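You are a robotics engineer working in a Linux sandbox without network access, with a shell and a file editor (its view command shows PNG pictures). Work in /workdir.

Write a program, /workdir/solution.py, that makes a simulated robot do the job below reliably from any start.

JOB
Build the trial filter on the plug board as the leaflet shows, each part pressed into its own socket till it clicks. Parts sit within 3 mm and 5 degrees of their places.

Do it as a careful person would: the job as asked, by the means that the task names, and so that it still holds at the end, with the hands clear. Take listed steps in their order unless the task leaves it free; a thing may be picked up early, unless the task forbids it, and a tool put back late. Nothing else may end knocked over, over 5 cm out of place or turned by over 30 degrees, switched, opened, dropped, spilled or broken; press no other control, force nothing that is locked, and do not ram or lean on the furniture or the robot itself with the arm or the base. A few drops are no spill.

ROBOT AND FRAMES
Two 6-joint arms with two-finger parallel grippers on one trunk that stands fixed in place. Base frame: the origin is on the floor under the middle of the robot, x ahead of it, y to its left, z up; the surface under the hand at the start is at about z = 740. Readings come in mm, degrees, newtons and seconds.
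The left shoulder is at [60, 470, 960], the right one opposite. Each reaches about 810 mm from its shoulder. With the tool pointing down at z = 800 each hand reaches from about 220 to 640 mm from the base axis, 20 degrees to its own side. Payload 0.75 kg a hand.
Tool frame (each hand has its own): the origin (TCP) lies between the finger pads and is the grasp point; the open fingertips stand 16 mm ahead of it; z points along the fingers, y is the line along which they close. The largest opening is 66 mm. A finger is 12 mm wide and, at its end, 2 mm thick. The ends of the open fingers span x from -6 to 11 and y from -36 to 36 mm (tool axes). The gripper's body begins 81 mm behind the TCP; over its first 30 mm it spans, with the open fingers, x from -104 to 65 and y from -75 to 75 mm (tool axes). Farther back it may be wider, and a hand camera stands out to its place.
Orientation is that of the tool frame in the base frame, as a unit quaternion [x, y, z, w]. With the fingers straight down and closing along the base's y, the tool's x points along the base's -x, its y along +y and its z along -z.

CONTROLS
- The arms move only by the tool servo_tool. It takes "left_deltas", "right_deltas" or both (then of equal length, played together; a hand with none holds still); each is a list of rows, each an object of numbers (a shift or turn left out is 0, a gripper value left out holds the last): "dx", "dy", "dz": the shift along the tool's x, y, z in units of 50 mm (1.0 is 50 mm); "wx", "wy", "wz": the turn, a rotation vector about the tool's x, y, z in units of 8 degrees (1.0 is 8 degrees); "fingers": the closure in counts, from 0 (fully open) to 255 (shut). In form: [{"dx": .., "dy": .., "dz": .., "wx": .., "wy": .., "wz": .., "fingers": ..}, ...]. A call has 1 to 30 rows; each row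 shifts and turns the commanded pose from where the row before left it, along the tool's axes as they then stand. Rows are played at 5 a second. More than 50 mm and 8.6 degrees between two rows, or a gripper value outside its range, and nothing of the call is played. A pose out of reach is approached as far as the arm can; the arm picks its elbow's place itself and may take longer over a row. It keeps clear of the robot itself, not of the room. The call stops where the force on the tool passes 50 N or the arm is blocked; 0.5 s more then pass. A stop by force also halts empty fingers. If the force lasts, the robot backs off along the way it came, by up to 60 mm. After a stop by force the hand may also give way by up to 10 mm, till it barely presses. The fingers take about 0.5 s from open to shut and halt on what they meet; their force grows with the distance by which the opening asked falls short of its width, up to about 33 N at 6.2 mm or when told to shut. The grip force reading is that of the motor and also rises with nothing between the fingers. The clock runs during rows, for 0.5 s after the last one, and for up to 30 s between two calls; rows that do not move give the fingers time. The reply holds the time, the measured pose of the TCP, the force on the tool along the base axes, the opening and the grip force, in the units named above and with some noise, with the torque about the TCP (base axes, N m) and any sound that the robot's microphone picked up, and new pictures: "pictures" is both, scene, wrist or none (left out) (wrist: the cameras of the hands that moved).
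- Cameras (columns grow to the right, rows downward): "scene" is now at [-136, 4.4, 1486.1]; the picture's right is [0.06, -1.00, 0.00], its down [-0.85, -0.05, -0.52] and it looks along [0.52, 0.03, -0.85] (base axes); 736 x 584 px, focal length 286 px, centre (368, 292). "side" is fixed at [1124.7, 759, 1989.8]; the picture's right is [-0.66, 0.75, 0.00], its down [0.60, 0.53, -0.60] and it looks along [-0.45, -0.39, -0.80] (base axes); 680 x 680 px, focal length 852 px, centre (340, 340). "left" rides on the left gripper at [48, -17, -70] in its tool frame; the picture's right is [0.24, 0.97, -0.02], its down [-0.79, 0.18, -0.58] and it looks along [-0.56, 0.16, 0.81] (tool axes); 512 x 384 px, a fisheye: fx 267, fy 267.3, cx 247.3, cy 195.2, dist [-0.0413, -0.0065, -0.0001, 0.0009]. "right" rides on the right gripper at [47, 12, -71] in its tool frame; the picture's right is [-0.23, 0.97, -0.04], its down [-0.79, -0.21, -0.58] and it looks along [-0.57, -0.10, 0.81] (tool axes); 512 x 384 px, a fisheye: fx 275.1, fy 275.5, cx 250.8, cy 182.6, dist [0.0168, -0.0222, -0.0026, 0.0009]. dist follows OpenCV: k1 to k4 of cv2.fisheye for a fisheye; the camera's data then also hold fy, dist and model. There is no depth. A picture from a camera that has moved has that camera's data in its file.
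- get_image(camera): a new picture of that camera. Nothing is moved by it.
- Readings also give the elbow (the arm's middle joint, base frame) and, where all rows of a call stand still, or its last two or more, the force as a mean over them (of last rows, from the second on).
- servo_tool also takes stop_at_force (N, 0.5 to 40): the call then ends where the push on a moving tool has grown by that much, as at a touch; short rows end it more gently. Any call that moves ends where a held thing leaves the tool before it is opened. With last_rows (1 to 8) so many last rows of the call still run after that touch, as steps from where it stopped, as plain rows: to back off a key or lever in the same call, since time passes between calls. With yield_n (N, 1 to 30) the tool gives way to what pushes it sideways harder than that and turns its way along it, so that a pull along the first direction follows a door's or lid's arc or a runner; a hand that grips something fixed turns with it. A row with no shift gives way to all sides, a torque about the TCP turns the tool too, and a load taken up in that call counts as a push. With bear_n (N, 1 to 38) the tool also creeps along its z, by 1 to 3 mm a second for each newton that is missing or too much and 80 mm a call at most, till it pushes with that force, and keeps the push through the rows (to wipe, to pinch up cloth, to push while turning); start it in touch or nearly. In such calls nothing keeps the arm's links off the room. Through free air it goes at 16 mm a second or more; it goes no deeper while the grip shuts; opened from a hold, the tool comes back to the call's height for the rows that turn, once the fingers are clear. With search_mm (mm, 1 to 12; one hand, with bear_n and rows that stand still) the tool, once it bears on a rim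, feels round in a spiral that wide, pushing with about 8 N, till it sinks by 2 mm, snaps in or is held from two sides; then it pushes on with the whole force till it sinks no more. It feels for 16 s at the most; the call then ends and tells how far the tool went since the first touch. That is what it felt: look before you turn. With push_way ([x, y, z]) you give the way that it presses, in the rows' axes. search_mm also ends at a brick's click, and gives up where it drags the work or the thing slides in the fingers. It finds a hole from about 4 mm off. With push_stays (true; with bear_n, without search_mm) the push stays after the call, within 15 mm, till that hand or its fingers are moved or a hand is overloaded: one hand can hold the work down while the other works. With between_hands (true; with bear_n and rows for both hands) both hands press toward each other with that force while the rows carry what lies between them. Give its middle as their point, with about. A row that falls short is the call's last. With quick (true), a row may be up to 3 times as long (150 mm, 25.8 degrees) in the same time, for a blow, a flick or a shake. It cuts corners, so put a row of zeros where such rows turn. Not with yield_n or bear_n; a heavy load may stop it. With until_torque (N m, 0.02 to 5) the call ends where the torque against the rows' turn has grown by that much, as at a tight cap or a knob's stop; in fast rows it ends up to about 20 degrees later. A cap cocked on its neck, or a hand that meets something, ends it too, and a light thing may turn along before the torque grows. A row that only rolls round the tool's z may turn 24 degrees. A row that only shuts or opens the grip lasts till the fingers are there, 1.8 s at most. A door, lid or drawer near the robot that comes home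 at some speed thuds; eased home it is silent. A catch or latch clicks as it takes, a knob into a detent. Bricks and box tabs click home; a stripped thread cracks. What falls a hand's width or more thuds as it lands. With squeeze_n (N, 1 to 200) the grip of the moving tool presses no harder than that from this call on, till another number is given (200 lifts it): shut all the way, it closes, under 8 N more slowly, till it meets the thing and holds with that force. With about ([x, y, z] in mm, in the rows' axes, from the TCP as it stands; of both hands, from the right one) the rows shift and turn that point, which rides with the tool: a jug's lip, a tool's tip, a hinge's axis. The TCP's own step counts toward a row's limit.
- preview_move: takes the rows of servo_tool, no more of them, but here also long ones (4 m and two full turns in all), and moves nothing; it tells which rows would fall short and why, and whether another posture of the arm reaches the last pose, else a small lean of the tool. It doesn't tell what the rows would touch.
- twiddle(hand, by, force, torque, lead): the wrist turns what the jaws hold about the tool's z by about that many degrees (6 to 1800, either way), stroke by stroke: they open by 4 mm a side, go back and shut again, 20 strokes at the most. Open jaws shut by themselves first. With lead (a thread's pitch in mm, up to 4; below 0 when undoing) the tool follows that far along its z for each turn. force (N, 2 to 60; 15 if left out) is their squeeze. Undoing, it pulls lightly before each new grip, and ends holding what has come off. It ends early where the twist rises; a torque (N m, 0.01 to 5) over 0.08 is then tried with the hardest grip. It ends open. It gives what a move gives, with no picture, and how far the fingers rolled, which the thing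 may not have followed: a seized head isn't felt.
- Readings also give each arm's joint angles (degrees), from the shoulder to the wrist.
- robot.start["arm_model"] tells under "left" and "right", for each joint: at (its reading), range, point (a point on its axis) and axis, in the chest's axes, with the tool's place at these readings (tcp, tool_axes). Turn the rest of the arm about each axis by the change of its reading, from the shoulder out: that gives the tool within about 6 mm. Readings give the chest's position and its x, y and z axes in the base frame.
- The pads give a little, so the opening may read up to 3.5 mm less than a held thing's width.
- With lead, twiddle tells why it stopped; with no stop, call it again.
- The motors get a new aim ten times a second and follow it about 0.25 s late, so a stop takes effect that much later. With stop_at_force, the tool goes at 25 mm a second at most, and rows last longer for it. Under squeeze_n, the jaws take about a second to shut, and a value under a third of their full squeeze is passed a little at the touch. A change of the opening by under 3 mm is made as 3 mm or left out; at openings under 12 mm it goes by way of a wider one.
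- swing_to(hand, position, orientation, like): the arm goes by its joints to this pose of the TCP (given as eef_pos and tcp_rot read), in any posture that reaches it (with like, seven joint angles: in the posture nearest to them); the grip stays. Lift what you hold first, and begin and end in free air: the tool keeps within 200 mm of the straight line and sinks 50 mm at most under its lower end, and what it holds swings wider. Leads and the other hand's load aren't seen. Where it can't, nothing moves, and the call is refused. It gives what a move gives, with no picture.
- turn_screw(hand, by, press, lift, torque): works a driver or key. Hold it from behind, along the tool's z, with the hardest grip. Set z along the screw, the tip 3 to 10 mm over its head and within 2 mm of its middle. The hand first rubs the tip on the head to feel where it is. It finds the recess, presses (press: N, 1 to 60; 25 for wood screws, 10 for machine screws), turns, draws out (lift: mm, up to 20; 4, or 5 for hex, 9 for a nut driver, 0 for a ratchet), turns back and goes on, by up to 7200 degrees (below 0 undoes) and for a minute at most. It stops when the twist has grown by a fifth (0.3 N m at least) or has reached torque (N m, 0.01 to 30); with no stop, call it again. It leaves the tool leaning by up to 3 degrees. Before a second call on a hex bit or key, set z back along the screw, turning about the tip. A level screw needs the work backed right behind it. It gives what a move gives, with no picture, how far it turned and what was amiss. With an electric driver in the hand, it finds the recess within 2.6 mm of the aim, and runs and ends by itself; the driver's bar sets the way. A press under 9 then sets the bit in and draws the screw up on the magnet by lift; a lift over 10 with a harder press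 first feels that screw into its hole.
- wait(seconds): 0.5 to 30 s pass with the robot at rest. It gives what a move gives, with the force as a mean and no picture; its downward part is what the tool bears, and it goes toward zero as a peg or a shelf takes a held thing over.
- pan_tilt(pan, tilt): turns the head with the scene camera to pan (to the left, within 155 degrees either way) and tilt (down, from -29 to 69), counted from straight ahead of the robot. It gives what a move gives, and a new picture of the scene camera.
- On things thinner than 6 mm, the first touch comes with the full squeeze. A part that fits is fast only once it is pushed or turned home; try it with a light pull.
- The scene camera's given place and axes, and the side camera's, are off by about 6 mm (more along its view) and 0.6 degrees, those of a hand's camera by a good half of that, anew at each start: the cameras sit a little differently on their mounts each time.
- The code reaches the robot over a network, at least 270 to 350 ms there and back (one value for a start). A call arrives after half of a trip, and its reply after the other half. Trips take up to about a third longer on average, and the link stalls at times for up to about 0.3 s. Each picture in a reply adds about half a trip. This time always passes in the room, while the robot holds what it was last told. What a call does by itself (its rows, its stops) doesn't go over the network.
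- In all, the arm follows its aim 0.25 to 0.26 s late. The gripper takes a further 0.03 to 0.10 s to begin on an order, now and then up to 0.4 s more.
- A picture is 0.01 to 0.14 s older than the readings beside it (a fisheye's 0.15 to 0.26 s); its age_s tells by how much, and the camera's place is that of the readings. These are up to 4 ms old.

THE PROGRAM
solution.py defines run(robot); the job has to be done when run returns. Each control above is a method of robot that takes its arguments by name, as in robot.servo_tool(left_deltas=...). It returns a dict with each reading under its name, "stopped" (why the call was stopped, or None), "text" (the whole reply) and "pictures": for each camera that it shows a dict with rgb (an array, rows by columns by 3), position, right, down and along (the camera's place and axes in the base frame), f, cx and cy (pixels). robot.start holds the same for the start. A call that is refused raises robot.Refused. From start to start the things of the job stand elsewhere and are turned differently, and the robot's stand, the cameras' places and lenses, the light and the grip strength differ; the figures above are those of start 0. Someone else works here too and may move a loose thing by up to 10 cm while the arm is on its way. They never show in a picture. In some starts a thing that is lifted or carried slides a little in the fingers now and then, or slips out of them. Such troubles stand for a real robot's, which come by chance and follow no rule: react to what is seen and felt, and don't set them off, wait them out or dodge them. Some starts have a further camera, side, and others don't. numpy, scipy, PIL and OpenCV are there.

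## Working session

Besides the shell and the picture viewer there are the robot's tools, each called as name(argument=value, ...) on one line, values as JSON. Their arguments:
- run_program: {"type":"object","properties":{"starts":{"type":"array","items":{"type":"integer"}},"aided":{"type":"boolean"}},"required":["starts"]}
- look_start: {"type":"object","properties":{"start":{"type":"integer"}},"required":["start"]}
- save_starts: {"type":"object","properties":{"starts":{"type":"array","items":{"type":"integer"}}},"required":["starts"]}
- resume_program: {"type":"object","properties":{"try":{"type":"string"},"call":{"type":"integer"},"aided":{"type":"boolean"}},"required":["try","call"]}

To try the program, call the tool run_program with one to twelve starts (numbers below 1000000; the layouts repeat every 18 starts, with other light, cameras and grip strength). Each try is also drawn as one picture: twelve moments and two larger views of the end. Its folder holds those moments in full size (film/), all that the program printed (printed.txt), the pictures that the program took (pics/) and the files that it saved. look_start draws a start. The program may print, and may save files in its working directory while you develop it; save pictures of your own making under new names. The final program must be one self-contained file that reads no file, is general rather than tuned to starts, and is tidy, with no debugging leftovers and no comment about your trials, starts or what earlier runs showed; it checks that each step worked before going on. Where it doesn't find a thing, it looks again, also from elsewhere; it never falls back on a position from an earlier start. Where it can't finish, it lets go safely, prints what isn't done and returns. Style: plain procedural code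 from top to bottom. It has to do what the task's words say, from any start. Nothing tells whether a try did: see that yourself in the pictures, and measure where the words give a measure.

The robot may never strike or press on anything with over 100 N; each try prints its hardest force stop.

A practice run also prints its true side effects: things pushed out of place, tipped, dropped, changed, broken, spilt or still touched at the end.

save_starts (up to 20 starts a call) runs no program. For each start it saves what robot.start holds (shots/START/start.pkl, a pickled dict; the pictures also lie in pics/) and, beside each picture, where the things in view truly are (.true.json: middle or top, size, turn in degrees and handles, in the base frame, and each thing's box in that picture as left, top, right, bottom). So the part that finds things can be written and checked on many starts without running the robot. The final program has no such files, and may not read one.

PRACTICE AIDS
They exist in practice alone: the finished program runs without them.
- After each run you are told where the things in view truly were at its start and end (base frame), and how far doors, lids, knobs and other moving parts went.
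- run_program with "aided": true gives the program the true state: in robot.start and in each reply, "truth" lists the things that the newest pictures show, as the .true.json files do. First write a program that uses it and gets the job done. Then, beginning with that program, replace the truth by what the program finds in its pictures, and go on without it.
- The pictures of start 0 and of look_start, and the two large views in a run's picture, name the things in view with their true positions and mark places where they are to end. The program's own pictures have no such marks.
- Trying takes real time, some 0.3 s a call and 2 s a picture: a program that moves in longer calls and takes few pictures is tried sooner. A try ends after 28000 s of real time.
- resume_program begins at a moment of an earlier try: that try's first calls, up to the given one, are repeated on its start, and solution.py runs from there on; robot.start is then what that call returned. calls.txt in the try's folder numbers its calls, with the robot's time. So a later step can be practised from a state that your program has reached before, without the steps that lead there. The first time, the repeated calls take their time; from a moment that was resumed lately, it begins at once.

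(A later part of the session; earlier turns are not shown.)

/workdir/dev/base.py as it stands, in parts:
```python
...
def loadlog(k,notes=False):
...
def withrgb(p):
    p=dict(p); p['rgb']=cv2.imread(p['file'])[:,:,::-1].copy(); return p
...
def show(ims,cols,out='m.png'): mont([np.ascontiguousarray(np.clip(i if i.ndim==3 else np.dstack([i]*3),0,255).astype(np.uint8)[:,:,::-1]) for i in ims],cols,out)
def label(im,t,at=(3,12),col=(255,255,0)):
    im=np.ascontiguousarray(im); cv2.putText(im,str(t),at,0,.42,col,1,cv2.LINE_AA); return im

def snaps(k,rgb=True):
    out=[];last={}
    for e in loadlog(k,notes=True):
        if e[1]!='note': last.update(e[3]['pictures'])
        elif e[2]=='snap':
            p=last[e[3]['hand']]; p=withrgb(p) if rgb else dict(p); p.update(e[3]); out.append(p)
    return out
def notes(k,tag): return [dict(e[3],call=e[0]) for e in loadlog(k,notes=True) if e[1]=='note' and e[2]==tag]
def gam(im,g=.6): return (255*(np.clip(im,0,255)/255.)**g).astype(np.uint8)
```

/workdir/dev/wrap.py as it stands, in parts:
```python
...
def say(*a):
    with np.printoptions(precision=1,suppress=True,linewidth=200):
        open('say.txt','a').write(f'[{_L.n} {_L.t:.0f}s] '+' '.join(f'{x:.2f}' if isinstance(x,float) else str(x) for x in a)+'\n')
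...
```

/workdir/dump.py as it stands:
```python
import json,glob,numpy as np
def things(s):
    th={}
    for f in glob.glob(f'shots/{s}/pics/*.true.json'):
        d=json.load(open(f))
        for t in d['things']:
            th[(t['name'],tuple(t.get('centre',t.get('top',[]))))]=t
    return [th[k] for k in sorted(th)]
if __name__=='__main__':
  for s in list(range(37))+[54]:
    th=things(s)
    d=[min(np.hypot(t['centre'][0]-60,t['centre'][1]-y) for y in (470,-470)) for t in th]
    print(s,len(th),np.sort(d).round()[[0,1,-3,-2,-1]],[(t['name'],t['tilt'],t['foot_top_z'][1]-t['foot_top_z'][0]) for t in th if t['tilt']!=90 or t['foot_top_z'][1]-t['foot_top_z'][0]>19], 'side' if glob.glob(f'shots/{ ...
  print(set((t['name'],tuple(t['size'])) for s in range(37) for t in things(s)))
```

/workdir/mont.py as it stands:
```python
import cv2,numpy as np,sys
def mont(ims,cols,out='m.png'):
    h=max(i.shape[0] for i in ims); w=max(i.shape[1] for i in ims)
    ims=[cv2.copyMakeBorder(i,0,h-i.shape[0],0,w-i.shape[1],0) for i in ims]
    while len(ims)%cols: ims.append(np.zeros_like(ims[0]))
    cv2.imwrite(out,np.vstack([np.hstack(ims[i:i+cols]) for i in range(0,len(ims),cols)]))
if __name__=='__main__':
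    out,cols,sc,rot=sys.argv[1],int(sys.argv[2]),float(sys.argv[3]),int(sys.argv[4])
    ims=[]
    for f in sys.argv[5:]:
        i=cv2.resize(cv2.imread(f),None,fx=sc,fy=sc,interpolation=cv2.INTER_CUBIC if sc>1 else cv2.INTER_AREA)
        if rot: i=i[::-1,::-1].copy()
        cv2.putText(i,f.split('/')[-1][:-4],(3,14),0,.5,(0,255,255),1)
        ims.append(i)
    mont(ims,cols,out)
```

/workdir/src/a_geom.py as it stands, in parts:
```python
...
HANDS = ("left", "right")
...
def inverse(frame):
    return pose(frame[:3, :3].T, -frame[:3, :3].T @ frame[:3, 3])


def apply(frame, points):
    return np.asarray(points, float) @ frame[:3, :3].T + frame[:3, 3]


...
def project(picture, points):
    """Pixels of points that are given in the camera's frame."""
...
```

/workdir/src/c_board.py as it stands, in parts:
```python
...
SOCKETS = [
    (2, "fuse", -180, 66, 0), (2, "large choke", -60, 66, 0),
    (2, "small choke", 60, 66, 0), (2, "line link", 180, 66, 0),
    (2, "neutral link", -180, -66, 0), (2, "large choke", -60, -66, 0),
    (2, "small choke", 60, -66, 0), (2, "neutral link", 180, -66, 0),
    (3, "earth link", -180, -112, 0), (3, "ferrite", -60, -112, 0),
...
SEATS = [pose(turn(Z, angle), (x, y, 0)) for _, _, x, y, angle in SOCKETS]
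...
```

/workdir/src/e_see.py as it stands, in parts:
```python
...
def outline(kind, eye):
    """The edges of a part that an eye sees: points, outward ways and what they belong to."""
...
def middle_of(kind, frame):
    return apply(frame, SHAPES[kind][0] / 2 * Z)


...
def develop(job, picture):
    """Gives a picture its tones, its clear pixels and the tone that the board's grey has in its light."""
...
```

run_program(starts=[0,6,7])

```text
start 0: the program ran to its end; ended at 796 s after 322 calls; force stops 0; side effects: none; picture: runs/015_start0/film.png
truly, at the start (base frame, mm): fuse plug middle [323.0, -105.0, 749.0], turned -90.0 degrees; large choke middle [481.0, -290.0, 749.0], turned -82.0 degrees; small choke middle [335.0, 402.0, 749.0], turned 122.0 degrees; line link middle [243.0, 550.0, 749.0], turned 3.0 degrees; neutral link middle [638.0, -251.0, 749.0], turned -30.0 degrees; large choke middle [635.0, 494.0, 749.0], turned 34.0 degrees; small choke middle [468.0, 473.0, 774.0], turned -179.0 degrees; neutral link middle [257.0, -1.0, 749.0], turned -14.0 degrees; earth link middle [693.0, 383.0, 749.0], turned 128.0 degrees; ferrite plug middle [557.0, -108.0, 749.0], turned 38.0 degrees; earth link middle [275.0, 193.0, 749.0], turned 151.0 degrees; earth link middle [416.0, 619.0, 749.0], turned -162.0 degrees; varistor plug middle [573.0, 91.0, 749.0], turned 155.0 degrees; resistor plug middle [311.0, 626.0, 749.0], turned 89.0 degrees; film capacitor middle [501.0, -101.0, 749.0], turned -108.0 degrees; film capacitor middle [483.0, 404.0, 749.0], turned -11.0 degrees
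truly, at the end (base frame, mm): fuse plug middle [515.0, 328.0, 772.0], turned 90.0 degrees; large choke middle [481.0, -290.0, 749.0], turned -82.0 degrees; small choke middle [335.0, 402.0, 749.0], turned 122.0 degrees; line link middle [336.0, 57.0, 775.0], turned 0.0 degrees; neutral link middle [638.0, -251.0, 749.0], turned -30.0 degrees; large choke middle [383.0, 209.0, 788.0], turned 90.0 degrees; small choke middle [515.0, 88.0, 779.0], turned 90.0 degrees; neutral link middle [257.0, -1.0, 749.0], turned -14.0 degrees; earth link middle [693.0, 383.0, 749.0], turned 128.0 degrees; ferrite plug middle [557.0, -108.0, 749.0], turned 38.0 degrees; earth link middle [275.0, 193.0, 749.0], turned 151.0 degrees; earth link middle [416.0, 619.0, 749.0], turned -162.0 degrees; varistor plug middle [573.0, 91.0, 749.0], turned 155.0 degrees; resistor plug middle [311.0, 626.0, 749.0], turned 89.0 degrees; film capacitor middle [501.0, -101.0, 749.0], turned -108.0 degrees; film capacitor middle [483.0, 404.0, 749.0], turned -11.0 degrees
calls 322 pics 70 real 677s cpu 45s

start 6: the program ran to its end; ended at 726 s after 305 calls; force stops 0; side effects: none; picture: runs/015_start6/film.png
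truly, at the start (base frame, mm): fuse plug middle [310.0, -81.0, 748.0], turned -175.0 degrees; large choke middle [279.0, -234.0, 748.0], turned 115.0 degrees; small choke middle [428.0, 577.0, 748.0], turned 112.0 degrees; line link middle [519.0, 597.0, 748.0], turned 26.0 degrees; neutral link middle [601.0, -375.0, 748.0], turned 107.0 degrees; large choke middle [557.0, 375.0, 748.0], turned -111.0 degrees; small choke middle [319.0, 83.0, 748.0], turned 25.0 degrees; neutral link middle [313.0, -148.0, 748.0], turned 134.0 degrees; earth link middle [380.0, 376.0, 748.0], turned 62.0 degrees; ferrite plug middle [530.0, -323.0, 748.0], turned -85.0 degrees; earth link middle [607.0, 552.0, 748.0], turned -72.0 degrees; earth link middle [717.0, 400.0, 748.0], turned -107.0 degrees; varistor plug middle [704.0, -193.0, 748.0], turned -128.0 degrees; resistor plug middle [620.0, 265.0, 748.0], turned 76.0 degrees; film capacitor middle [451.0, -343.0, 748.0], turned 45.0 degrees; film capacitor middle [306.0, 283.0, 748.0], turned 106.0 degrees
truly, at the end (base frame, mm): fuse plug middle [558.0, 296.0, 771.0], turned 89.0 degrees; large choke middle [390.0, -82.0, 775.0], turned -106.0 degrees; small choke middle [556.0, 56.0, 785.0], turned 89.0 degrees; line link middle [554.0, -65.0, 773.0], turned 89.0 degrees; neutral link middle [426.0, 297.0, 779.0], turned 89.0 degrees; large choke middle [557.0, 375.0, 748.0], turned -111.0 degrees; small choke middle [319.0, 83.0, 748.0], turned 25.0 degrees; neutral link middle [313.0, -148.0, 748.0], turned 134.0 degrees; earth link middle [380.0, 376.0, 748.0], turned 62.0 degrees; ferrite plug middle [530.0, -323.0, 748.0], turned -85.0 degrees; earth link middle [607.0, 552.0, 748.0], turned -72.0 degrees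; earth link middle [717.0, 400.0, 748.0], turned -107.0 degrees; varistor plug middle [704.0, -193.0, 748.0], turned -128.0 degrees; resistor plug middle [620.0, 265.0, 748.0], turned 76.0 degrees; film capacitor middle [451.0, -343.0, 748.0], turned 45.0 degrees; film capacitor middle [306.0, 283.0, 748.0], turned 106.0 degrees
calls 305 pics 67 real 627s cpu 35s

start 7: the program ran to its end; ended at 911 s after 366 calls; force stops 0; side effects: none; picture: runs/015_start7/film.png
truly, at the start (base frame, mm): fuse plug middle [310.0, -272.0, 754.0], turned 164.0 degrees; large choke middle [285.0, -138.0, 754.0], turned -158.0 degrees; small choke middle [287.0, 498.0, 754.0], turned 62.0 degrees; line link middle [721.0, 304.0, 754.0], turned -8.0 degrees; neutral link middle [438.0, -421.0, 754.0], turned -12.0 degrees; large choke middle [382.0, 483.0, 754.0], turned -124.0 degrees; small choke middle [255.0, 326.0, 754.0], turned 177.0 degrees; neutral link middle [372.0, -201.0, 754.0], turned 74.0 degrees; earth link middle [708.0, 425.0, 754.0], turned -171.0 degrees; ferrite plug middle [359.0, -373.0, 754.0], turned -161.0 degrees; earth link middle [561.0, 509.0, 754.0], turned -37.0 degrees; earth link middle [468.0, 561.0, 754.0], turned 87.0 degrees; varistor plug middle [486.0, -196.0, 754.0], turned -126.0 degrees; resistor plug middle [261.0, 408.0, 754.0], turned 114.0 degrees; film capacitor middle [302.0, -5.0, 754.0], turned -162.0 degrees; film capacitor middle [632.0, 298.0, 754.0], turned -61.0 degrees
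truly, at the end (base frame, mm): fuse plug middle [518.0, 245.0, 777.0], turned 94.0 degrees; large choke middle [285.0, -138.0, 754.0], turned -158.0 degrees; small choke middle [535.0, 5.0, 790.0], turned 94.0 degrees; line link middle [543.0, -115.0, 779.0], turned 94.0 degrees; neutral link middle [438.0, -421.0, 754.0], turned -12.0 degrees; large choke middle [378.0, -85.0, 780.0], turned -101.0 degrees; small choke middle [255.0, 326.0, 754.0], turned 177.0 degrees; neutral link middle [372.0, -201.0, 754.0], turned 74.0 degrees; earth link middle [708.0, 425.0, 754.0], turned -171.0 degrees; ferrite plug middle [359.0, -373.0, 754.0], turned -161.0 degrees; earth link middle [561.0, 509.0, 754.0], turned -37.0 degrees; earth link middle [468.0, 561.0, 754.0], turned 87.0 degrees; varistor plug middle [486.0, -196.0, 754.0], turned -126.0 degrees; resistor plug middle [261.0, 408.0, 754.0], turned 114.0 degrees; film capacitor middle [302.0, -5.0, 754.0], turned -162.0 degrees; film capacitor middle [632.0, 298.0, 754.0], turned -61.0 degrees
calls 366 pics 71 real 759s cpu 43s
```

```bash
cd /workdir && sed -n '/=====/,$p' runs/015_start0/say.txt | grep -v 'snap\|settle\|look\|bear' | cut -c1-150 | head -120; grep -h '!!' runs/015*/say.txt | cut -c1-150 | head -20
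```

```text
[39 120s] ===== 0 fuse
[41 141s] locate fuse 0.88 [-0.  -0.3 -0.3 -0.   2.  -1. ] [ -0.1   1.   -0.  -17.6]
[41 141s] plan ('right', 452, 37.0, 1.87, 2.78, array([207.8, -94.5,   8.5]))
[43 146s] reached [ 1.8 -0.7 -0.7] [-0.2 -0.2  0.4]
[44 148s] shut 23.40 25.00 [ 0.5 -0.9 -0.8]
[47 154s] laid [-0.3 -0.3  1.3]
[51 166s] locate fuse 0.61 [ 0.4 -1.4 -0.2  0.2 -0.7  0. ] [-0.   1.  -0.   8.3]
[51 166s] plan ('left', 64, 46.0, 0.24, 0.44, False)
[54 172s] reached [-0.9 -0.1 -0.7] [-4.  -2.8  1.8]
[55 173s] shut 32.60 34.00 [-0.4 -0.2 -0.7]
[57 179s] held [50.9 57.5] [array([-0.2,  0.4,  0.5,  0.2,  2.6, -0.2]), array([ 0.2,  0.4,  3. ,  0.3, 16. , -0.6])]
[60 183s] hover [ 0.2 -0.  18.9] [ 1.   2.1 -2.9]
[61 185s] down [ 0.3  0.1 10.1] [-1.6 -7.   6.3]
[63 187s] press 8 [ 0.4 -0.3  9.8]
[64 190s] rock 8 [ 0.3 -0.1  9.1]
[65 191s] press 14 [ 0.2 -0.1  6.5]
[66 194s] rock 14 [0.3 0.  6.2]
[67 196s] press 20 [0.2 0.2 5. ]
[68 199s] rock 20 [0.1 0.4 4.2]
[69 200s] press 26 [0.2 0.3 4.1]
[70 204s] rock 26 [0.  0.3 3.4]
[71 205s] press 32 [0.1 0.4 3.2]
[72 208s] rock 32 [-0.1  0.5  1.5]
[73 209s] press 38 [-0.   0.3 -0.2]
[74 212s] rock 38 [ 0.1  0.3 -0.5]
[76 215s] NO CLICK
[79 218s] RESULT 0 True
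[79 218s] ===== 1 large choke
[80 224s] locate large choke 0.71 [-0.3 -0.3 -0.3 -0.3  2.3  0.8] [  0.    1.   -0.  -18.2]
[80 224s] plan ('left', 45, 46.0, 0.29, 1.11, array([ 37.7, -21.3,   8.5]))
[83 232s] reached [ 1.  -1.1  0.9] [-0.3  1.6  1.6]
[84 234s] shut 33.00 34.00 [ 0.6 -0.4  0.5]
[87 241s] laid [ 0.2 -1.   0.4]
[90 249s] locate large choke 0.68 [ 1.2 -2.1 -2.8  4.7  0.  -0.5] [ 0.   1.  -0.1  5.7]
[90 249s] plan ('left', 43, 42.0, 0.66, 1.49, array([ 37.7, -21.3,   8.5]))
[92 256s] reached [1.  0.6 0.7] [0.7 0.7 1.2]
[93 257s] shut 33.00 34.00 [1.3 0.8 0.3]
[96 263s] laid [-0.2  0.4 -1.3]
[99 271s] locate large choke 0.68 [ 0.5  0.7 -2.9  5.6  0.1 -1. ] [ 0.   1.  -0.1  5.6]
[99 271s] plan ('left', 43, 42.0, 0.67, 1.5, array([ 37.7, -21.3,   8.5]))
[101 278s] reached [ 0.5  0.3 -0.5] [0.4 0.3 1.1]
[102 280s] shut 33.00 34.00 [ 0.9  0.6 -0.5]
[105 286s] laid [ 0.5  1.  -2.1]
[108 294s] locate large choke 0.69 [ 2.8  1.3 -3.1  5.3 -0.1 -1.1] [ 0.   1.  -0.1  5.4]
[108 294s] plan ('left', 43, 42.0, 0.68, 1.51, array([ 37.7, -21.3,   8.5]))
[110 300s] reached [0.2 1.4 1.4] [-0.1  0.8  1.2]
[111 302s] shut 33.00 34.00 [0.8 0.3 1.4]
[114 308s] laid [-0.7  0.6 -1.4]
[117 316s] locate large choke 0.70 [ 0.9 -0.4 -2.7  5.   0.4 -1. ] [ 0.   1.  -0.1  5.8]
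[117 316s] plan ('left', 43, 42.0, 0.66, 1.48, array([ 37.7, -21.3,   8.5]))
[119 323s] reached [0.4 1.  0.5] [0.2 0.9 0.9]
[120 325s] shut 33.00 34.00 [0.7 1.  0.4]
[123 330s] laid [-0.6 -0.3 -0.9]
[126 339s] locate large choke 0.72 [ 2.3 -0.2 -2.7  5.8 -0.2 -1.6] [ 0.   1.  -0.1  5.8]
[126 339s] plan ('left', 43, 42.0, 0.67, 1.5, array([ 37.7, -21.3,   8.5]))
[130 348s] reached [ 0.4 -0.3  1.5] [0.5 0.9 0.9]
[131 350s] shut 33.00 34.00 [-0.3 -1.1  1.1]
[134 355s] laid [-0.3 -0.1 -1.3]
[137 364s] locate large choke 0.67 [-3.3 -2.3 -2.9  4.4  1.2 -1.1] [-0.   1.  -0.1  5.6]
[137 364s] plan ('left', 43, 46.0, 0.58, 1.41, array([ 37.7, -21.3,   8.5]))
[140 372s] reached [-1.1  0.4  1.5] [0.5 0.4 2.3]
[141 373s] shut 33.00 34.00 [-0.9  0.5  1.5]
[144 379s] laid [-1.6 -0.5 -1.4]
[147 387s] locate large choke 0.70 [ 0.7 -0.2 -0.5  5.7 -1.3 -0.4] [ 0.   1.  -0.1  8. ]
[147 387s] plan ('left', 43, 46.0, 0.28, 1.11, array([ 37.7, -21.3,   8.5]))
[149 394s] reached [-0.5 -0.6  1.1] [ 0.8 -0.2  1.3]
[150 396s] shut 33.30 34.00 [-0.5 -0.5  1. ]
[153 402s] laid [-1.3 -1.1 -1.3]
[155 405s] RESULT 1 False
[155 405s] ===== 2 small choke
[156 409s] locate small choke 0.74 [ 2.  -0.2 -0.4 -0.2 -0.2 -0.3] [ 0.  -0.   1.  -4.1]
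[156 409s] plan ('left', 92, 46.0, 0.41, 0.43, False)
[158 414s] reached [ 1.3 -0.3  2.2] [0.4 1.5 1.4]
[161 418s] shut 33.00 34.00 [-1.1 -0.3 -0.5]
[163 424s] held [10.  19.4] [array([-0.7,  0.3,  1.9, -0.1,  0.2,  0.1]), array([ -5.8,   0.1,  -0.7,   0.3, -16.8,   0.1])]
[166 428s] hover [-0.1 -0.1 21.3] [-0.1 -0.9  0.7]
[167 429s] down [ 0.3 -1.  12.1] [ 1.3 -0.1  4.7]
[168 433s] circle 1 [ 0.7 -1.1 11.7] [-7.1 -6.8  1.8]
[170 435s] press 8 [ 0.9 -0.9 11.5]
[171 438s] rock 8 [ 0.2 -1.   7.3]
[172 439s] press 14 [ 0.2 -1.1  7.3]
[173 442s] rock 14 [ 0.6 -1.   5.7]
[174 444s] press 20 [ 0.5 -1.1  5. ]
[175 447s] rock 20 [ 0.4 -1.   4.8]
[176 448s] press 26 [ 0.1 -0.8  2.3]
[177 451s] rock 26 [-0.  -0.9  1.4]
[178 453s] press 32 [-0.  -0.8  1.2]
[179 456s] rock 32 [-0.  -0.5  1.1]
[180 457s] press 38 [ 0.2 -0.3  0.6]
[181 460s] rock 38 [ 0.1 -0.6  0.8]
[183 462s] NO CLICK
[186 466s] RESULT 2 True
[186 466s] ===== 3 line link
[187 472s] locate line link 0.75 [-0.8  1.1 -0.2  0.5  0.6 -0.9] [ -0.    1.   -0.1 -18.2]
[187 472s] plan ('left', 443, 36.0, 1.59, 2.39, array([  86. , -112. ,    8.5]))
[190 478s] reached [-0.6  0.5  0.8] [-1.2  1.5  1.4]
[191 479s] shut 27.20 28.00 [-0.5  0.3  0.4]
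[194 486s] laid [ 0.8 -0.8  0.2]
[198 497s] locate line link 0.74 [-0.1 -1.9 -0.6 -0.5  5.6  0.4] [-0.   1.  -0.1  7.9]
[198 497s] plan ('left', 43, 46.0, 0.21, 0.98, array([  86. , -112. ,    8.5]))
[203 510s] reached [-1.8 -1.7 -0.1] [ 0.8 -0.1  1.8]
[204 512s] shut 33.00 34.00 [-1.5 -1.2 -0.1]
[207 518s] laid [ 0.1 -0.4 -0.6]
[211 529s] locate line link 0.73 [-0.8 -0.7 -0.6 -0.6  6.5 -0.6] [-0.   1.  -0.1  7.9]
[211 529s] plan ('left', 43, 46.0, 0.25, 1.02, array([  86. , -112. ,    8.5]))
[216 542s] reached [-1.9 -1.7 -0. ] [0.5 0.1 1.5]
[217 544s] shut 33.00 34.00 [-1.8 -1.8 -0.1]
[220 549s] laid [-1.1 -2.6 -0.8]
[224 560s] locate line link 0.71 [-2.8 -2.8 -0.5 -1.6  5.6  0.1] [-0.   1.  -0.1  8. ]
[224 560s] plan ('left', 43, 46.0, 0.26, 1.03, array([  86. , -112. ,    8.5]))
[228 572s] reached [-1.  -2.7  0.2] [1.1 0.6 1.8]
[229 573s] shut 33.00 34.00 [-1.3 -2.4  0.1]
[232 578s] laid [-0.9 -1.5 -0.1]
[236 590s] locate line link 0.80 [-0.3 -1.  -0.5 -1.   5.6 -1.8] [-0.   1.  -0.1  8. ]
[236 590s] plan ('left', 43, 46.0, 0.23, 1.0, array([  86. , -112. ,    8.5]))
[240 601s] reached [-0.7 -1.   0.1] [1.6 1.3 1.6]
[241 603s] shut 33.00 34.00 [-0.3 -1.4  0.1]
[244 609s] laid [-2.2 -1.3 -0.2]
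[248 620s] locate line link 0.72 [-1.6 -1.  -0.5 -1.8  5.3 -0.9] [-0.   1.  -0.1  8. ]
[248 620s] plan ('left', 43, 46.0, 0.26, 1.03, array([  86. , -112. ,    8.5]))
[73 209s] !! {'heard': 'snap'}
[176 448s] !! {'heard': 'snap'}
[60 184s] !! {'heard': 'snap'}
[240 600s] !! {'heard': 'snap'}
[69 207s] !! {'heard': 'snap'}
[262 648s] !! {'heard': 'snap'}
```

```bash
cd /workdir && cat > dev/ins.sh <<'E'
#!/bin/bash
for f in "$@"; do echo $f; grep -E '=====|held|hover|down|circle|rock|heard|CLICK|SEATED' $f/say.txt | sed -E 's/^\[([0-9]+) [0-9]+s\]/\1/; s/array//g; s/ +/ /g' | awk '/rock/{printf "%s:%s ", $3,$NF; next} {print}' | cut -c1-170; done
E
chmod +x dev/ins.sh; dev/ins.sh runs/015_start0 | tail -12;  dev/ins.sh runs/015_start6 runs/015_start7
```

```text
167 down [ 0.3 -1. 12.1] [ 1.3 -0.1 4.7]
168 circle 1 [ 0.7 -1.1 11.7] [-7.1 -6.8 1.8]
8:7.3] 14:5.7] 20:4.8] 176 !! {'heard': 'snap'}
26:1.4] 32:1.1] 38:0.8] 183 NO CLICK
186 ===== 3 line link
280 ===== 5 large choke
297 held [57. 55.4] [([ 1.7, 0.3, 1.7, -0.7, 4.5, 0.5]), ([ 3. , 0.1, 0.6, 0.3, 10.7, 0.4])]
299 hover [ 0.1 -0.5 19.3] [0.6 0.8 1. ]
300 down [-1.2 1.5 13.1] [1.8 1.3 3.8]
301 circle 1 [-1. 2.2 12.2] [-0.6 -0. 3.2]
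302 circle 2 [-0.5 2.2 11.1] [-3.5 -1.5 5.4]
8:10.5] 14:] 20:9.2] 26:5.8] 32:4.3] 38:3.5] 317 NO CLICK
runs/015_start6
39 ===== 0 fuse
46 held [51. 51.5] [([-0.8, 0.4, 2. , 0.4, 0.7, -0.4]), ([-0.7, 0.4, 1.8, 0.4, 0.9, -0.4])]
46 hover [-0.5 0. 20.5] [-0.9 -2. 1.6]
47 down [-0.4 2.1 12.9] [-0.4 -0.5 4.5]
48 circle 1 [-0.3 2. 12.8] [-3.9 -2.7 6.4]
49 circle 2 [-0.4 2.3 11.7] [-1.8 -5.5 6.1]
8:11.2] 14:8.8] 20:6.5] 26:5.7] 60 !! {'heard': 'snap'}
32:3.1] 38:1.7] 64 NO CLICK
67 ===== 1 large choke
165 ===== 2 small choke
174 held [67.1 69.5] [([-1.7, 0.3, 1.4, -0.1, -0.8, -0.4]), ([-0.7, 0.1, 1.3, 0.3, 5.6, -0.6])]
179 hover [ 0.2 0.3 19.8] [-5.1 -3.6 0.8]
180 down [-0.3 0.3 11.2] [-2.9 -3.2 3.5]
8:8.6] 14:6.9] 20:5.9] 26:5.9] 32:5.8] 38:5.3] 195 NO CLICK
198 ===== 3 line link
223 held [65.6 65.3] [([-0.1, -0.3, 1.2, 0.3, -2. , -0.8]), ([-0. , -0.2, 1.1, -0. , -3. , -0.9])]
228 hover [ 0.1 -0. 18.4] [-4.5 3.8 -2.7]
229 down [ 0.1 2.2 12.5] [ 3.4 -3.2 4.1]
230 circle 1 [0.3 2. 9.9] [ 1.3 -0. 1. ]
8:8.2] 14:6.9] 20:4.5] 26:2.6] 240 !! {'heard': 'snap'}
32:0.3] 38:-0.2] 245 NO CLICK
248 ===== 4 neutral link
277 held [67.5 72.3] [([-1.2, 0.3, 1.2, 0.1, -1.4, -0.1]), ([-0.7, 0.3, 3.6, 0.3, 7.2, 0.4])]
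284 hover [-0.4 -2.2 16.7] [-1.2 -2.5 0.2]
285 down [-0.7 1.9 11.8] [ 0.1 -0.6 3.6]
8:11.4] 14:11.2] 20:9.7] 26:7.9] 32:6.8] 38:6.6] 300 NO CLICK
runs/015_start7
39 ===== 0 fuse
56 held [48.1 51.9] [([-0.8, 0.7, 1.2, -0.4, -3.4, 0. ]), ([ 2.3, 0.4, -3.5, 1. , 8. , 0.4])]
59 hover [ 0.4 0.5 19.6] [0.3 0.7 0.8]
60 down [-0.3 1.6 14.6] [-1. -4.2 11. ]
61 circle 1 [-0.8 3.2 11.3] [-1.8 -1.1 1.9]
8:10.7] 14:8.5] 20:3.5] 69 !! {'heard': 'snap'}
26:-0.2] 32:-0.3] 38:-0.4] 76 NO CLICK
79 ===== 2 small choke
96 held [69.3 69.1] [([-0.3, 0.3, 0.2, 0.6, 0.7, -0.3]), ([-0.8, 0.3, 0.8, 0.7, -0.6, -0.2])]
99 hover [-0.6 0.3 19.3] [-7.1 6. -1.6]
100 down [ 0.3 0.3 12.2] [ 1.3 -2.7 3.4]
101 circle 1 [ 0.1 0.4 10.8] [ 6.6 -5.4 2.1]
8:9.5] 14:6.4] 20:5.6] 26:5.6] 32:] 38:] 116 NO CLICK
119 ===== 1 large choke
223 ===== 3 line link
246 held [58.2 59. ] [([-0.8, 0.1, 1. , -0.2, -1.6, 0.4]), ([-1.1, 0.1, 1.1, -0.1, -3.6, 0.5])]
248 hover [-0.4 -0.3 19.6] [ 3.6 -4.7 0.9]
249 down [ 0. 1.4 12.1] [-2.1 1.4 3.2]
250 circle 1 [-0.2 1.3 11.8] [ 0.5 0.3 -1.9]
8:12.1] 14:9.3] 20:5.9] 26:] 32:3.4] 262 !! {'heard': 'snap'}
38:-0.5] 265 NO CLICK
268 ===== 5 large choke
```

```bash
cd /workdir && cat > dev/fits.py <<'E'
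from t17 import *
def fits(k,what=None):
    out=[];last={};cur=None
    for e in loadlog(k,notes=True):
        if e[1]!='note': last.update(e[3]['pictures'])
        elif e[2]=='snap': cur=dict(last[e[3]['hand']],**e[3])
        elif e[2]=='fit' and what in (None,e[3]['what']): out.append((cur,dict(e[3],run=k)))
    return out
def ready(p):
    p=withrgb(p); develop(SimpleNamespace(mat=p['jobmat']),p); return p
def crop(p,kind,frames,size=300,span=42,text=''):
    v=inverse(p['pose']); m=apply(v,middle_of(kind,frames[0])); c=project(p,m); k=size/(2*span*p['f']/np.linalg.norm(m))
    im=cv2.warpAffine(gam(p['rgb'],.7),np.array([[k,0,size/2-k*c[0]],[0,k,size/2-k*c[1]]]),(size,size),flags=cv2.INTER_CUBIC)
    for F,col in zip(frames,((255,0,0),(0,255,255),(255,255,0))):
        for q in (project(p,apply(v@F,outline(kind,inverse(v@F)[:3,3])[0]))-c)*k+size/2: cv2.circle(im,tuple(np.round(q*8).astype(int).tolist()),9,col,-1,cv2.LINE_AA,3)
    return label(im,text)
if __name__=='__main__':
    ims=[]
    for s in sys.argv[3:]:
        for p,f in fits((int(sys.argv[1]),int(s)),sys.argv[2]):
            ims.append(crop(withrgb(p),f['kind'],[f['frame']],text=f"{s}:{p['call']} {f['score']:.2f}"))
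    show(ims[:24],6)
E
python3 dev/fits.py 15 held 0 6 7
```

```text
(no output)
```

View /workdir/m.png

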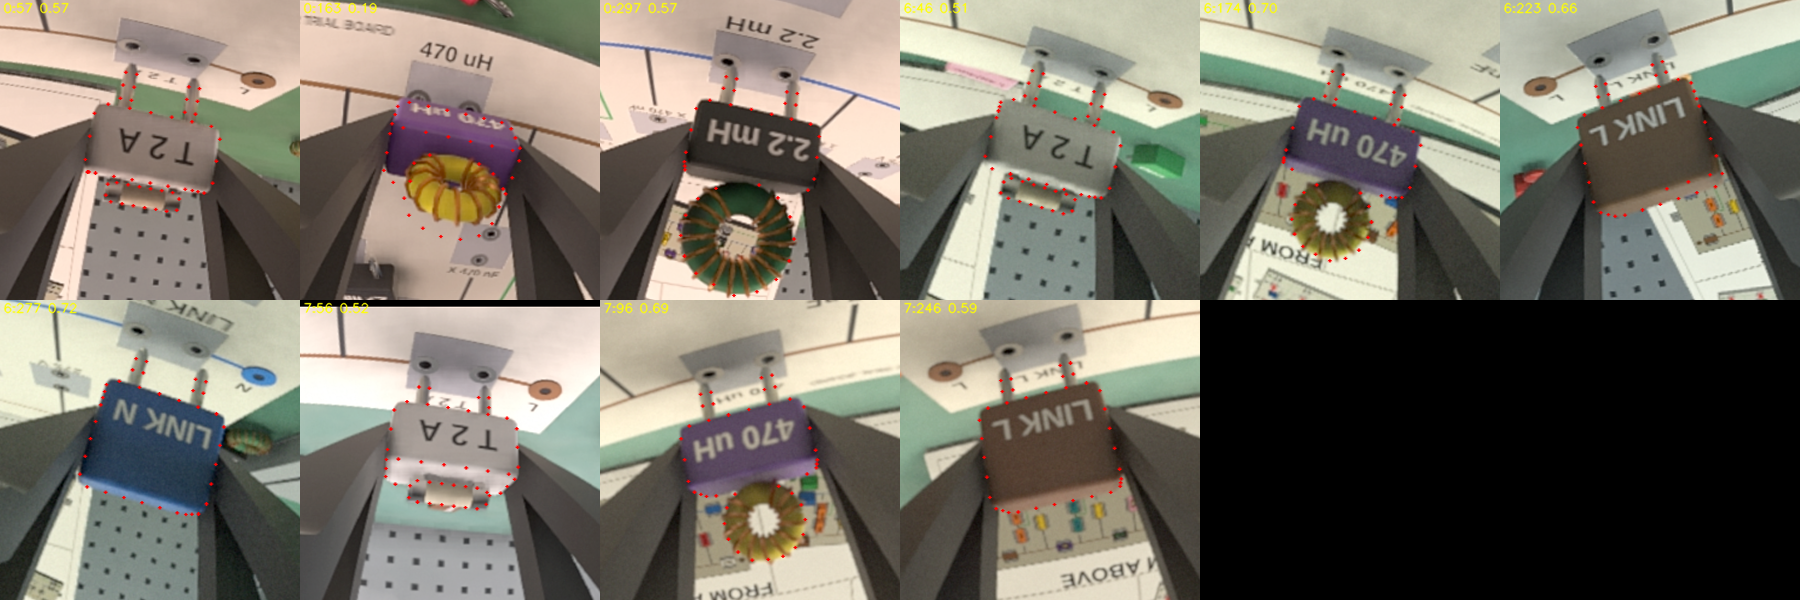

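```bash
cd /workdir && f(){ awk -v a=$2 -v b=$3 '{n=substr($1,2)+0} n>=a&&n<=b' runs/015_start$1/say.txt | grep bear | sed -E 's/ +/ /g; s/\[ /[/g' | cut -d' ' -f4-; echo; }; f 6 182 193; f 6 287 298; f 7 103 114; f 7 63 70; f 0 304 315
```

```text
[-0. -0. -8.] miss [-0.6 -0. 1.2] [0. 0.1 -0.1] F [2.1 2.3 4. ] [0.1 0. 0.1]
[-0. -0. -8.] miss [-0.7 0. -0.2] [0.1 -0.2 -0.2] F [7.2 8.4 3.8] [0.2 -0.1 0.1]
[-0. -0. -14.] miss [-1. 0.2 1.8] [-0. -0.3 -0.1] F [6.4 9.1 4.7] [0.4 -0.1 -0. ]
[-0. -0. -14.] miss [-1. 0.1 0.3] [-0.1 -0.4 -0. ] F [5. 6.6 4.3] [0.2 -0.1 -0.1]
[-0. -0. -20.] miss [-1.2 0.4 1.6] [-0.3 -0.2 -0. ] F [0.8 5.1 13.2] [0.3 -0.2 -0.2]
[-0. -0. -20.] miss [-1.5 0.5 1. ] [0.1 -0.4 -0. ] F [4.9 8.4 15. ] [0.3 -0.3 -0.2]
[-0. -0. -26.] miss [-1.6 0.6 2.2] [-0. -0.4 -0. ] F [5.9 8.5 16. ] [0.3 -0. 0.1]
[-0. -0. -26.] miss [-1.7 0.6 2. ] [-0.1 -0.4 0.1] F [4.6 7.9 17.8] [0.3 -0.1 -0.1]
[-0. -0. -32.] miss [-1.9 0.7 2.1] [-0.1 -0.4 0. ] F [5. 8.2 21.2] [0.4 -0.1 -0.2]
[-0. -0. -32.] miss [-2. 0.7 1.9] [-0.1 -0.5 0. ] F [3.3 8.6 22.1] [0.4 -0.3 -0.3]
[-0. -0. -38.] miss [-2.2 0.8 2.1] [-0.1 -0.5 0. ] F [5.7 9.8 25.1] [0.5 -0.1 -0.1]
[-0. -0. -38.] miss [-2.3 0.9 1.5] [-0.2 -0.7 0. ] F [9.4 14.1 27.2] [0.4 -0.1 -0. ]

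[-0. -0. -8.] miss [-0.7 0.8 1.7] [0.4 -0.3 -0.2] F [3.2 5.9 2.5] [0.4 -0.1 0. ]
[-0. -0. -8.] miss [-0.5 0.6 1.6] [0.2 0. -0.3] F [4.1 7.5 -0.4] [0.4 -0.1 0. ]
[-0. -0. -14.] miss [-0.8 0.7 2. ] [0.2 -0.2 -0.1] F [3.4 10.3 4.4] [0.5 -0.1 0.1]
[-0. -0. -14.] miss [-0.9 0.7 1.8] [0.2 -0.1 -0.2] F [1.1 7.7 4. ] [0.2 -0.1 -0.1]
[-0. -0. -20.] miss [-1.2 0.9 0.7] [0.1 -0.4 -0. ] F [3.6 11.2 7.5] [0.4 -0.1 -0.1]
[-0. -0. -20.] miss [-1.2 0.8 0.5] [0.1 -0.3 -0.1] F [4.8 8.2 5.6] [0.4 -0.1 -0. ]
[-0. -0. -26.] miss [-1.4 0.6 0.6] [-0. -0.5 -0. ] F [3.2 11.1 9. ] [0.5 -0.1 0. ]
[-0. -0. -26.] miss [-1.3 -0.3 0.2] [-0.1 -0.2 0.1] F [2.6 11.3 9.1] [0.5 0. 0. ]
[-0. -0. -32.] miss [-1.5 -0.2 1.1] [-0. -0.5 0.1] F [1.1 10.9 16.4] [0.2 -0.1 0.1]
[-0. -0. -32.] miss [-1.5 -0.1 0.9] [-0. -0.4 0.1] F [0. 6.4 19.7] [0.1 0.1 0. ]
[-0. -0. -38.] miss [-1.6 -0.1 2. ] [-0. -0.4 0.1] F [1.1 8.3 20.8] [0.3 0. 0.1]
[-0. -0. -38.] miss [-1.6 -0.1 1.9] [-0.2 -0.1 0.1] F [3.3 10.6 18.8] [0.3 0. 0.1]

[-0. -0. -8.] miss [0.1 0.3 1.7] [-0.2 0.3 -0.1] F [2.6 -1. 4.9] [0.1 0.1 0.1]
[-0. -0. -8.] miss [0.2 0.2 0.7] [-0.2 0.2 0. ] F [0.1 2.1 2.5] [0.2 0.1 -0. ]
[-0. -0. -14.] miss [0.2 0.2 0.4] [-0.2 0.4 -0. ] F [-0.6 2.9 7.5] [0.3 0.2 0.1]
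[-0. -0. -14.] miss [0.1 0.3 -1.1] [-0.4 0.1 -0.1] F [-4.6 4.3 6.2] [0.1 -0. 0.1]
[-0. -0. -20.] miss [0. 0.6 1.7] [-0.3 0.2 -0.1] F [-0.2 0.9 17.5] [0. -0.1 -0. ]
[-0. -0. -20.] miss [0.5 0.8 1.2] [-0.3 0.2 -0.1] F [-5.4 5.2 15.9] [0. 0. -0.1]
[-0. -0. -26.] miss [0.6 0.9 2. ] [-0.2 0.4 -0. ] F [0. 0.1 20.6] [0.1 0.1 0.1]
[-0. -0. -26.] miss [0.7 0.7 2. ] [-0.3 0.4 -0.1] F [-3.9 5. 20.4] [0.2 0. -0.1]
[-0. -0. -32.] miss [0.7 1. 1.9] [-0.2 0.4 -0.1] F [-4.8 5.7 23.7] [0.1 -0.1 0. ]
[-0. -0. -32.] miss [0.8 1. 1.4] [-0.4 0.4 -0.1] F [-3.6 5.2 23.2] [0.1 -0.1 0. ]
[-0. -0. -38.] miss [0.8 1. 2. ] [-0.4 0.4 -0.1] F [2.3 1.6 27.3] [0.3 0.1 0.2]
[-0. -0. -38.] miss [0.7 1.2 2. ] [-0.4 0.3 -0.1] F [-1.9 4. 27.6] [0.1 -0.1 0.1]

[-0. -0. -8.] miss [-0.6 1.5 1.3] [0.2 -0.2 -0. ] F [2.6 4.1 2.7] [0.1 0. 0.1]
[-0. -0. -8.] miss [-0.6 1.5 1.4] [0. -0.2 0. ] F [2.3 6.2 -1. ] [0.2 -0.1 -0. ]
[-0. -0. -14.] miss [-0.8 1.5 0.8] [0.2 -0.1 0.2] F [3.4 9.1 4.7] [0.3 -0. -0. ]
[-0. -0. -14.] miss [-0.8 1.4 -0.3] [-0. -0.2 0.1] F [1.8 4.9 3.6] [0.2 -0.1 -0.1]
[-0. -0. -20.] miss [-0.9 1.1 -0.8] [-0.1 -0.1 0.1] F [4.2 9.7 7.5] [0.3 0. -0. ]
[-0. -0. -20.] miss [-0.8 -0.1 -3. ] [-0.4 -0.1 -0.2] F [6.6 13.7 8.1] [0.4 0. 0.1]
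[-0. -0. -26.] miss [-0.7 0.3 -1.5] [-0.2 0. -0.1] F [4.7 9. 12.9] [0.2 0.2 0. ]
[-0. -0. -26.] miss [-0.7 0.4 -1.7] [-0.2 0.1 -0.3] F [4.5 8.9 17.3] [0.3 0.1 0.1]

[-0. -0. -8.] miss [-0.1 0.9 1.7] [0.1 -0. 0.1] F [0.8 3.4 4.2] [0. 0. 0.]
[-0. -0. -8.] miss [-0.6 0.8 1.4] [0.1 0. 0.1] F [3.3 4.8 1.7] [0.1 -0.2 -0. ]
[-0. -0. -14.] miss [-0.7 0.7 1.9] [0. -0.2 0.3] F [4.4 7. 5. ] [0.3 -0.1 0.1]
[-0. -0. -14.] miss [-0.8 0.7 1.5] [-0.1 -0.2 0.3] F [4.2 5.5 6.2] [0.4 -0.1 0.1]
[-0. -0. -20.] miss [-0.6 0.7 1.9] [-0.1 -0.3 0.3] F [2.7 6.6 8.5] [0.3 -0. 0.1]
[-0. -0. -20.] miss [-0.7 0.7 1.2] [-0.1 -0.2 0.2] F [4. 7.3 9. ] [0.4 -0.1 0.1]
[-0. -0. -26.] miss [-0.7 0.6 -0.7] [-0.2 -0.2 0.2] F [7.6 10.9 9. ] [0.4 -0.2 0.1]
[-0. -0. -26.] miss [-0.8 0.5 -1.4] [-0.5 -0.3 0.4] F [5.4 10.6 10.1] [0.5 -0.2 0.1]
[-0. -0. -32.] miss [-0.6 0.4 0.9] [-0.5 -0.6 0.4] F [2.6 7.7 18.1] [0.2 -0.1 -0. ]
[-0. -0. -32.] miss [-0.6 0.4 0.5] [-0.5 -0.5 0.5] F [4.8 8.8 16.8] [0.2 -0.2 0.1]
[-0. -0. -38.] miss [-0.7 0.4 1.4] [-0.5 -0.5 0.4] F [2.6 5.2 23.9] [0.1 -0.1 0.1]
[-0. -0. -38.] miss [-0.8 0.4 1.2] [-0.4 -0.5 0.5] F [4. 6.1 25.3] [0.3 -0.2 0.2]
```

```bash
cd /workdir && cat > dev/t22.py <<'E'
from fits import *
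ims=[]
for s,calls,i in ((6,(181,194,198),2),(6,(286,299,303),4),(7,(102,115,119),2),(0,(303,316,320),5)):
    for p in snaps((15,s),rgb=False):
        if p['call'] in calls: ims.append(crop(withrgb(p),SOCKETS[i][1],[SEATS[i]],text=f"{s}:{p['call']}"))
show(ims,6)
E
python3 dev/t22.py
```

```text
(no output)
```

View /workdir/m.png

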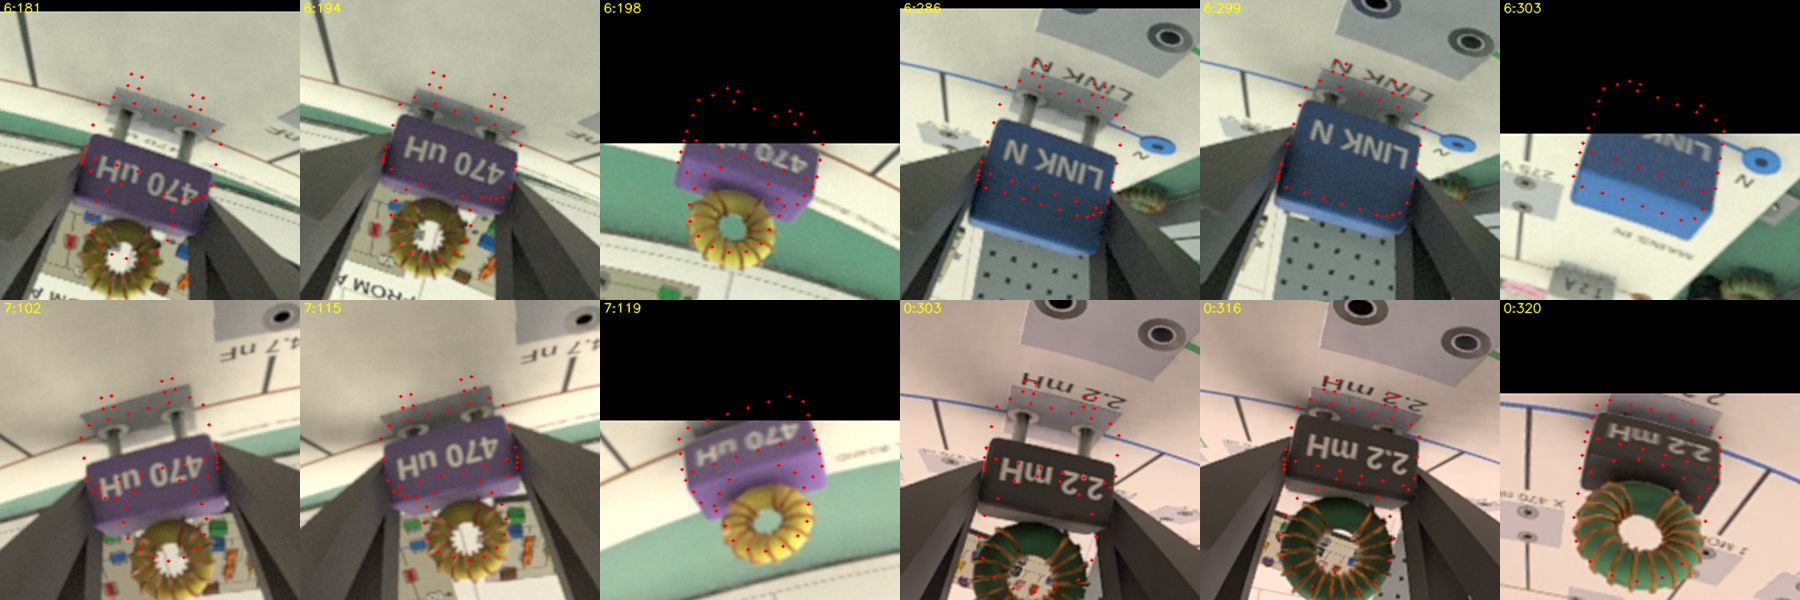

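```bash
cd /workdir && cat > dev/t23.py <<'E'
from base import *
k=int(sys.argv[1])
for s in map(int,sys.argv[2:]):
    for h in HANDS:
        N=[n for n in notes((k,s),'bear') if n['hand']==h]
        if len(N)<8: continue
        tau=np.array([-np.r_[n['force'],n['moment']]@n['levers'] for n in N])/1000; d=np.array([n['aim']-n['joints']-n['lead'] for n in N])
        F=[np.polyfit(d[:,j],tau[:,j],1) for j in range(6)]
        print(s,h,len(N),'K',np.array(F)[:,0].round(),'off',np.array(F)[:,1],'res',np.array([np.std(np.polyval(F[j],d[:,j])-tau[:,j]) for j in range(6)]),'range',np.ptp(tau,axis=0).round(1))
N=notes((k,6),'bear')
for n in N[13:26]: print(np.degrees(n['aim']-n['joints']),-np.r_[n['force'],n['moment']]@n['levers']/1000)
E
python3 dev/t23.py 15 0 6 7
```

```text
0 left 39 K [ 87. 194. 235.  61. 167.   7.] off [ 0.23 -1.16  1.55  0.23  0.86 -0.06] res [0.33 1.72 2.1  0.38 1.02 0.09] range [ 1.5 23.1 12.9  1.9  6.9  0.4]
6 left 39 K [130. 169. 277.  43. 143.   0.] off [ 0.12 -0.89  3.66  0.36 -0.05 -0.07] res [0.57 1.17 2.14 0.54 0.35 0.07] range [ 3.  21.  14.   4.2  6.   0.3]
6 right 13 K [ 35. 256. 292.  85.  71.   8.] off [ 0.83 -5.19  1.3  -0.42  0.1  -0.01] res [0.36 1.5  1.52 0.29 0.72 0.07] range [ 1.3 27.4 16.1  3.6  2.5  0.3]
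7 left 13 K [ 90. 202. 377.  66. 177.   7.] off [ 0.05 -2.06 -0.14  0.41  0.04 -0.03] res [0.36 0.86 1.37 0.3  0.19 0.06] range [ 1.5 16.2 12.2  1.9  2.3  0.2]
7 right 26 K [ 64. 182. 329.  55. 109.   2.] off [ 0.02 -0.95  0.44  0.64  0.46 -0.02] res [0.56 1.4  1.61 0.27 0.47 0.07] range [ 2.1 17.7 11.4  3.   2.8  0.3]
[ 0.02 -0.26  0.03  0.6  -0.02  0.17] [-0.09  3.09  2.36  0.71  0.22 -0.01]
[ 0.09 -0.28 -0.29  1.18  0.42 -0.62] [-0.08  4.32  4.61  1.21  1.14 -0.11]
[ 0.12  0.9  -0.03  1.35  0.31 -0.32] [ 0.47  4.99  5.    1.5   1.05 -0.05]
[ 0.14  0.75  0.01  1.35  0.4  -0.45] [ 0.05  4.28  4.07  1.21  0.94 -0.01]
[0.19 1.77 0.55 1.18 0.2  0.49] [1.39 9.38 6.16 2.   0.1  0.  ]
[ 0.16  1.75  0.14  2.36  0.37 -0.82] [ 0.73 11.44  8.35  2.39  0.82 -0.12]
[ 0.18  2.81  0.48  2.52  0.27 -0.38] [ 0.54 12.    8.73  2.56  0.62 -0.04]
[ 0.21  2.81  0.52  2.34  0.27 -0.3 ] [ 0.74 12.98  9.03  2.7   0.55 -0.01]
[ 0.21  3.75  0.78  2.98  0.23 -0.32] [ 0.59 15.27 10.43  3.17  0.57  0.03]
[ 0.23  3.77  0.7   3.01  0.32 -0.39] [ 1.48 15.9  10.67  3.26  0.4  -0.04]
[ 0.24  4.71  0.99  3.58  0.26 -0.38] [ 0.95 18.06 12.33  3.71  0.52 -0.02]
[ 0.33  4.74  0.89  3.49  0.54 -0.49] [ 0.89 20.34 14.68  4.16  1.17 -0.1 ]
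[-0.02 -1.63 -0.3  -0.23  0.57 -0.5 ] [-0.88  1.19  2.23  0.28  1.23 -0.18]
```

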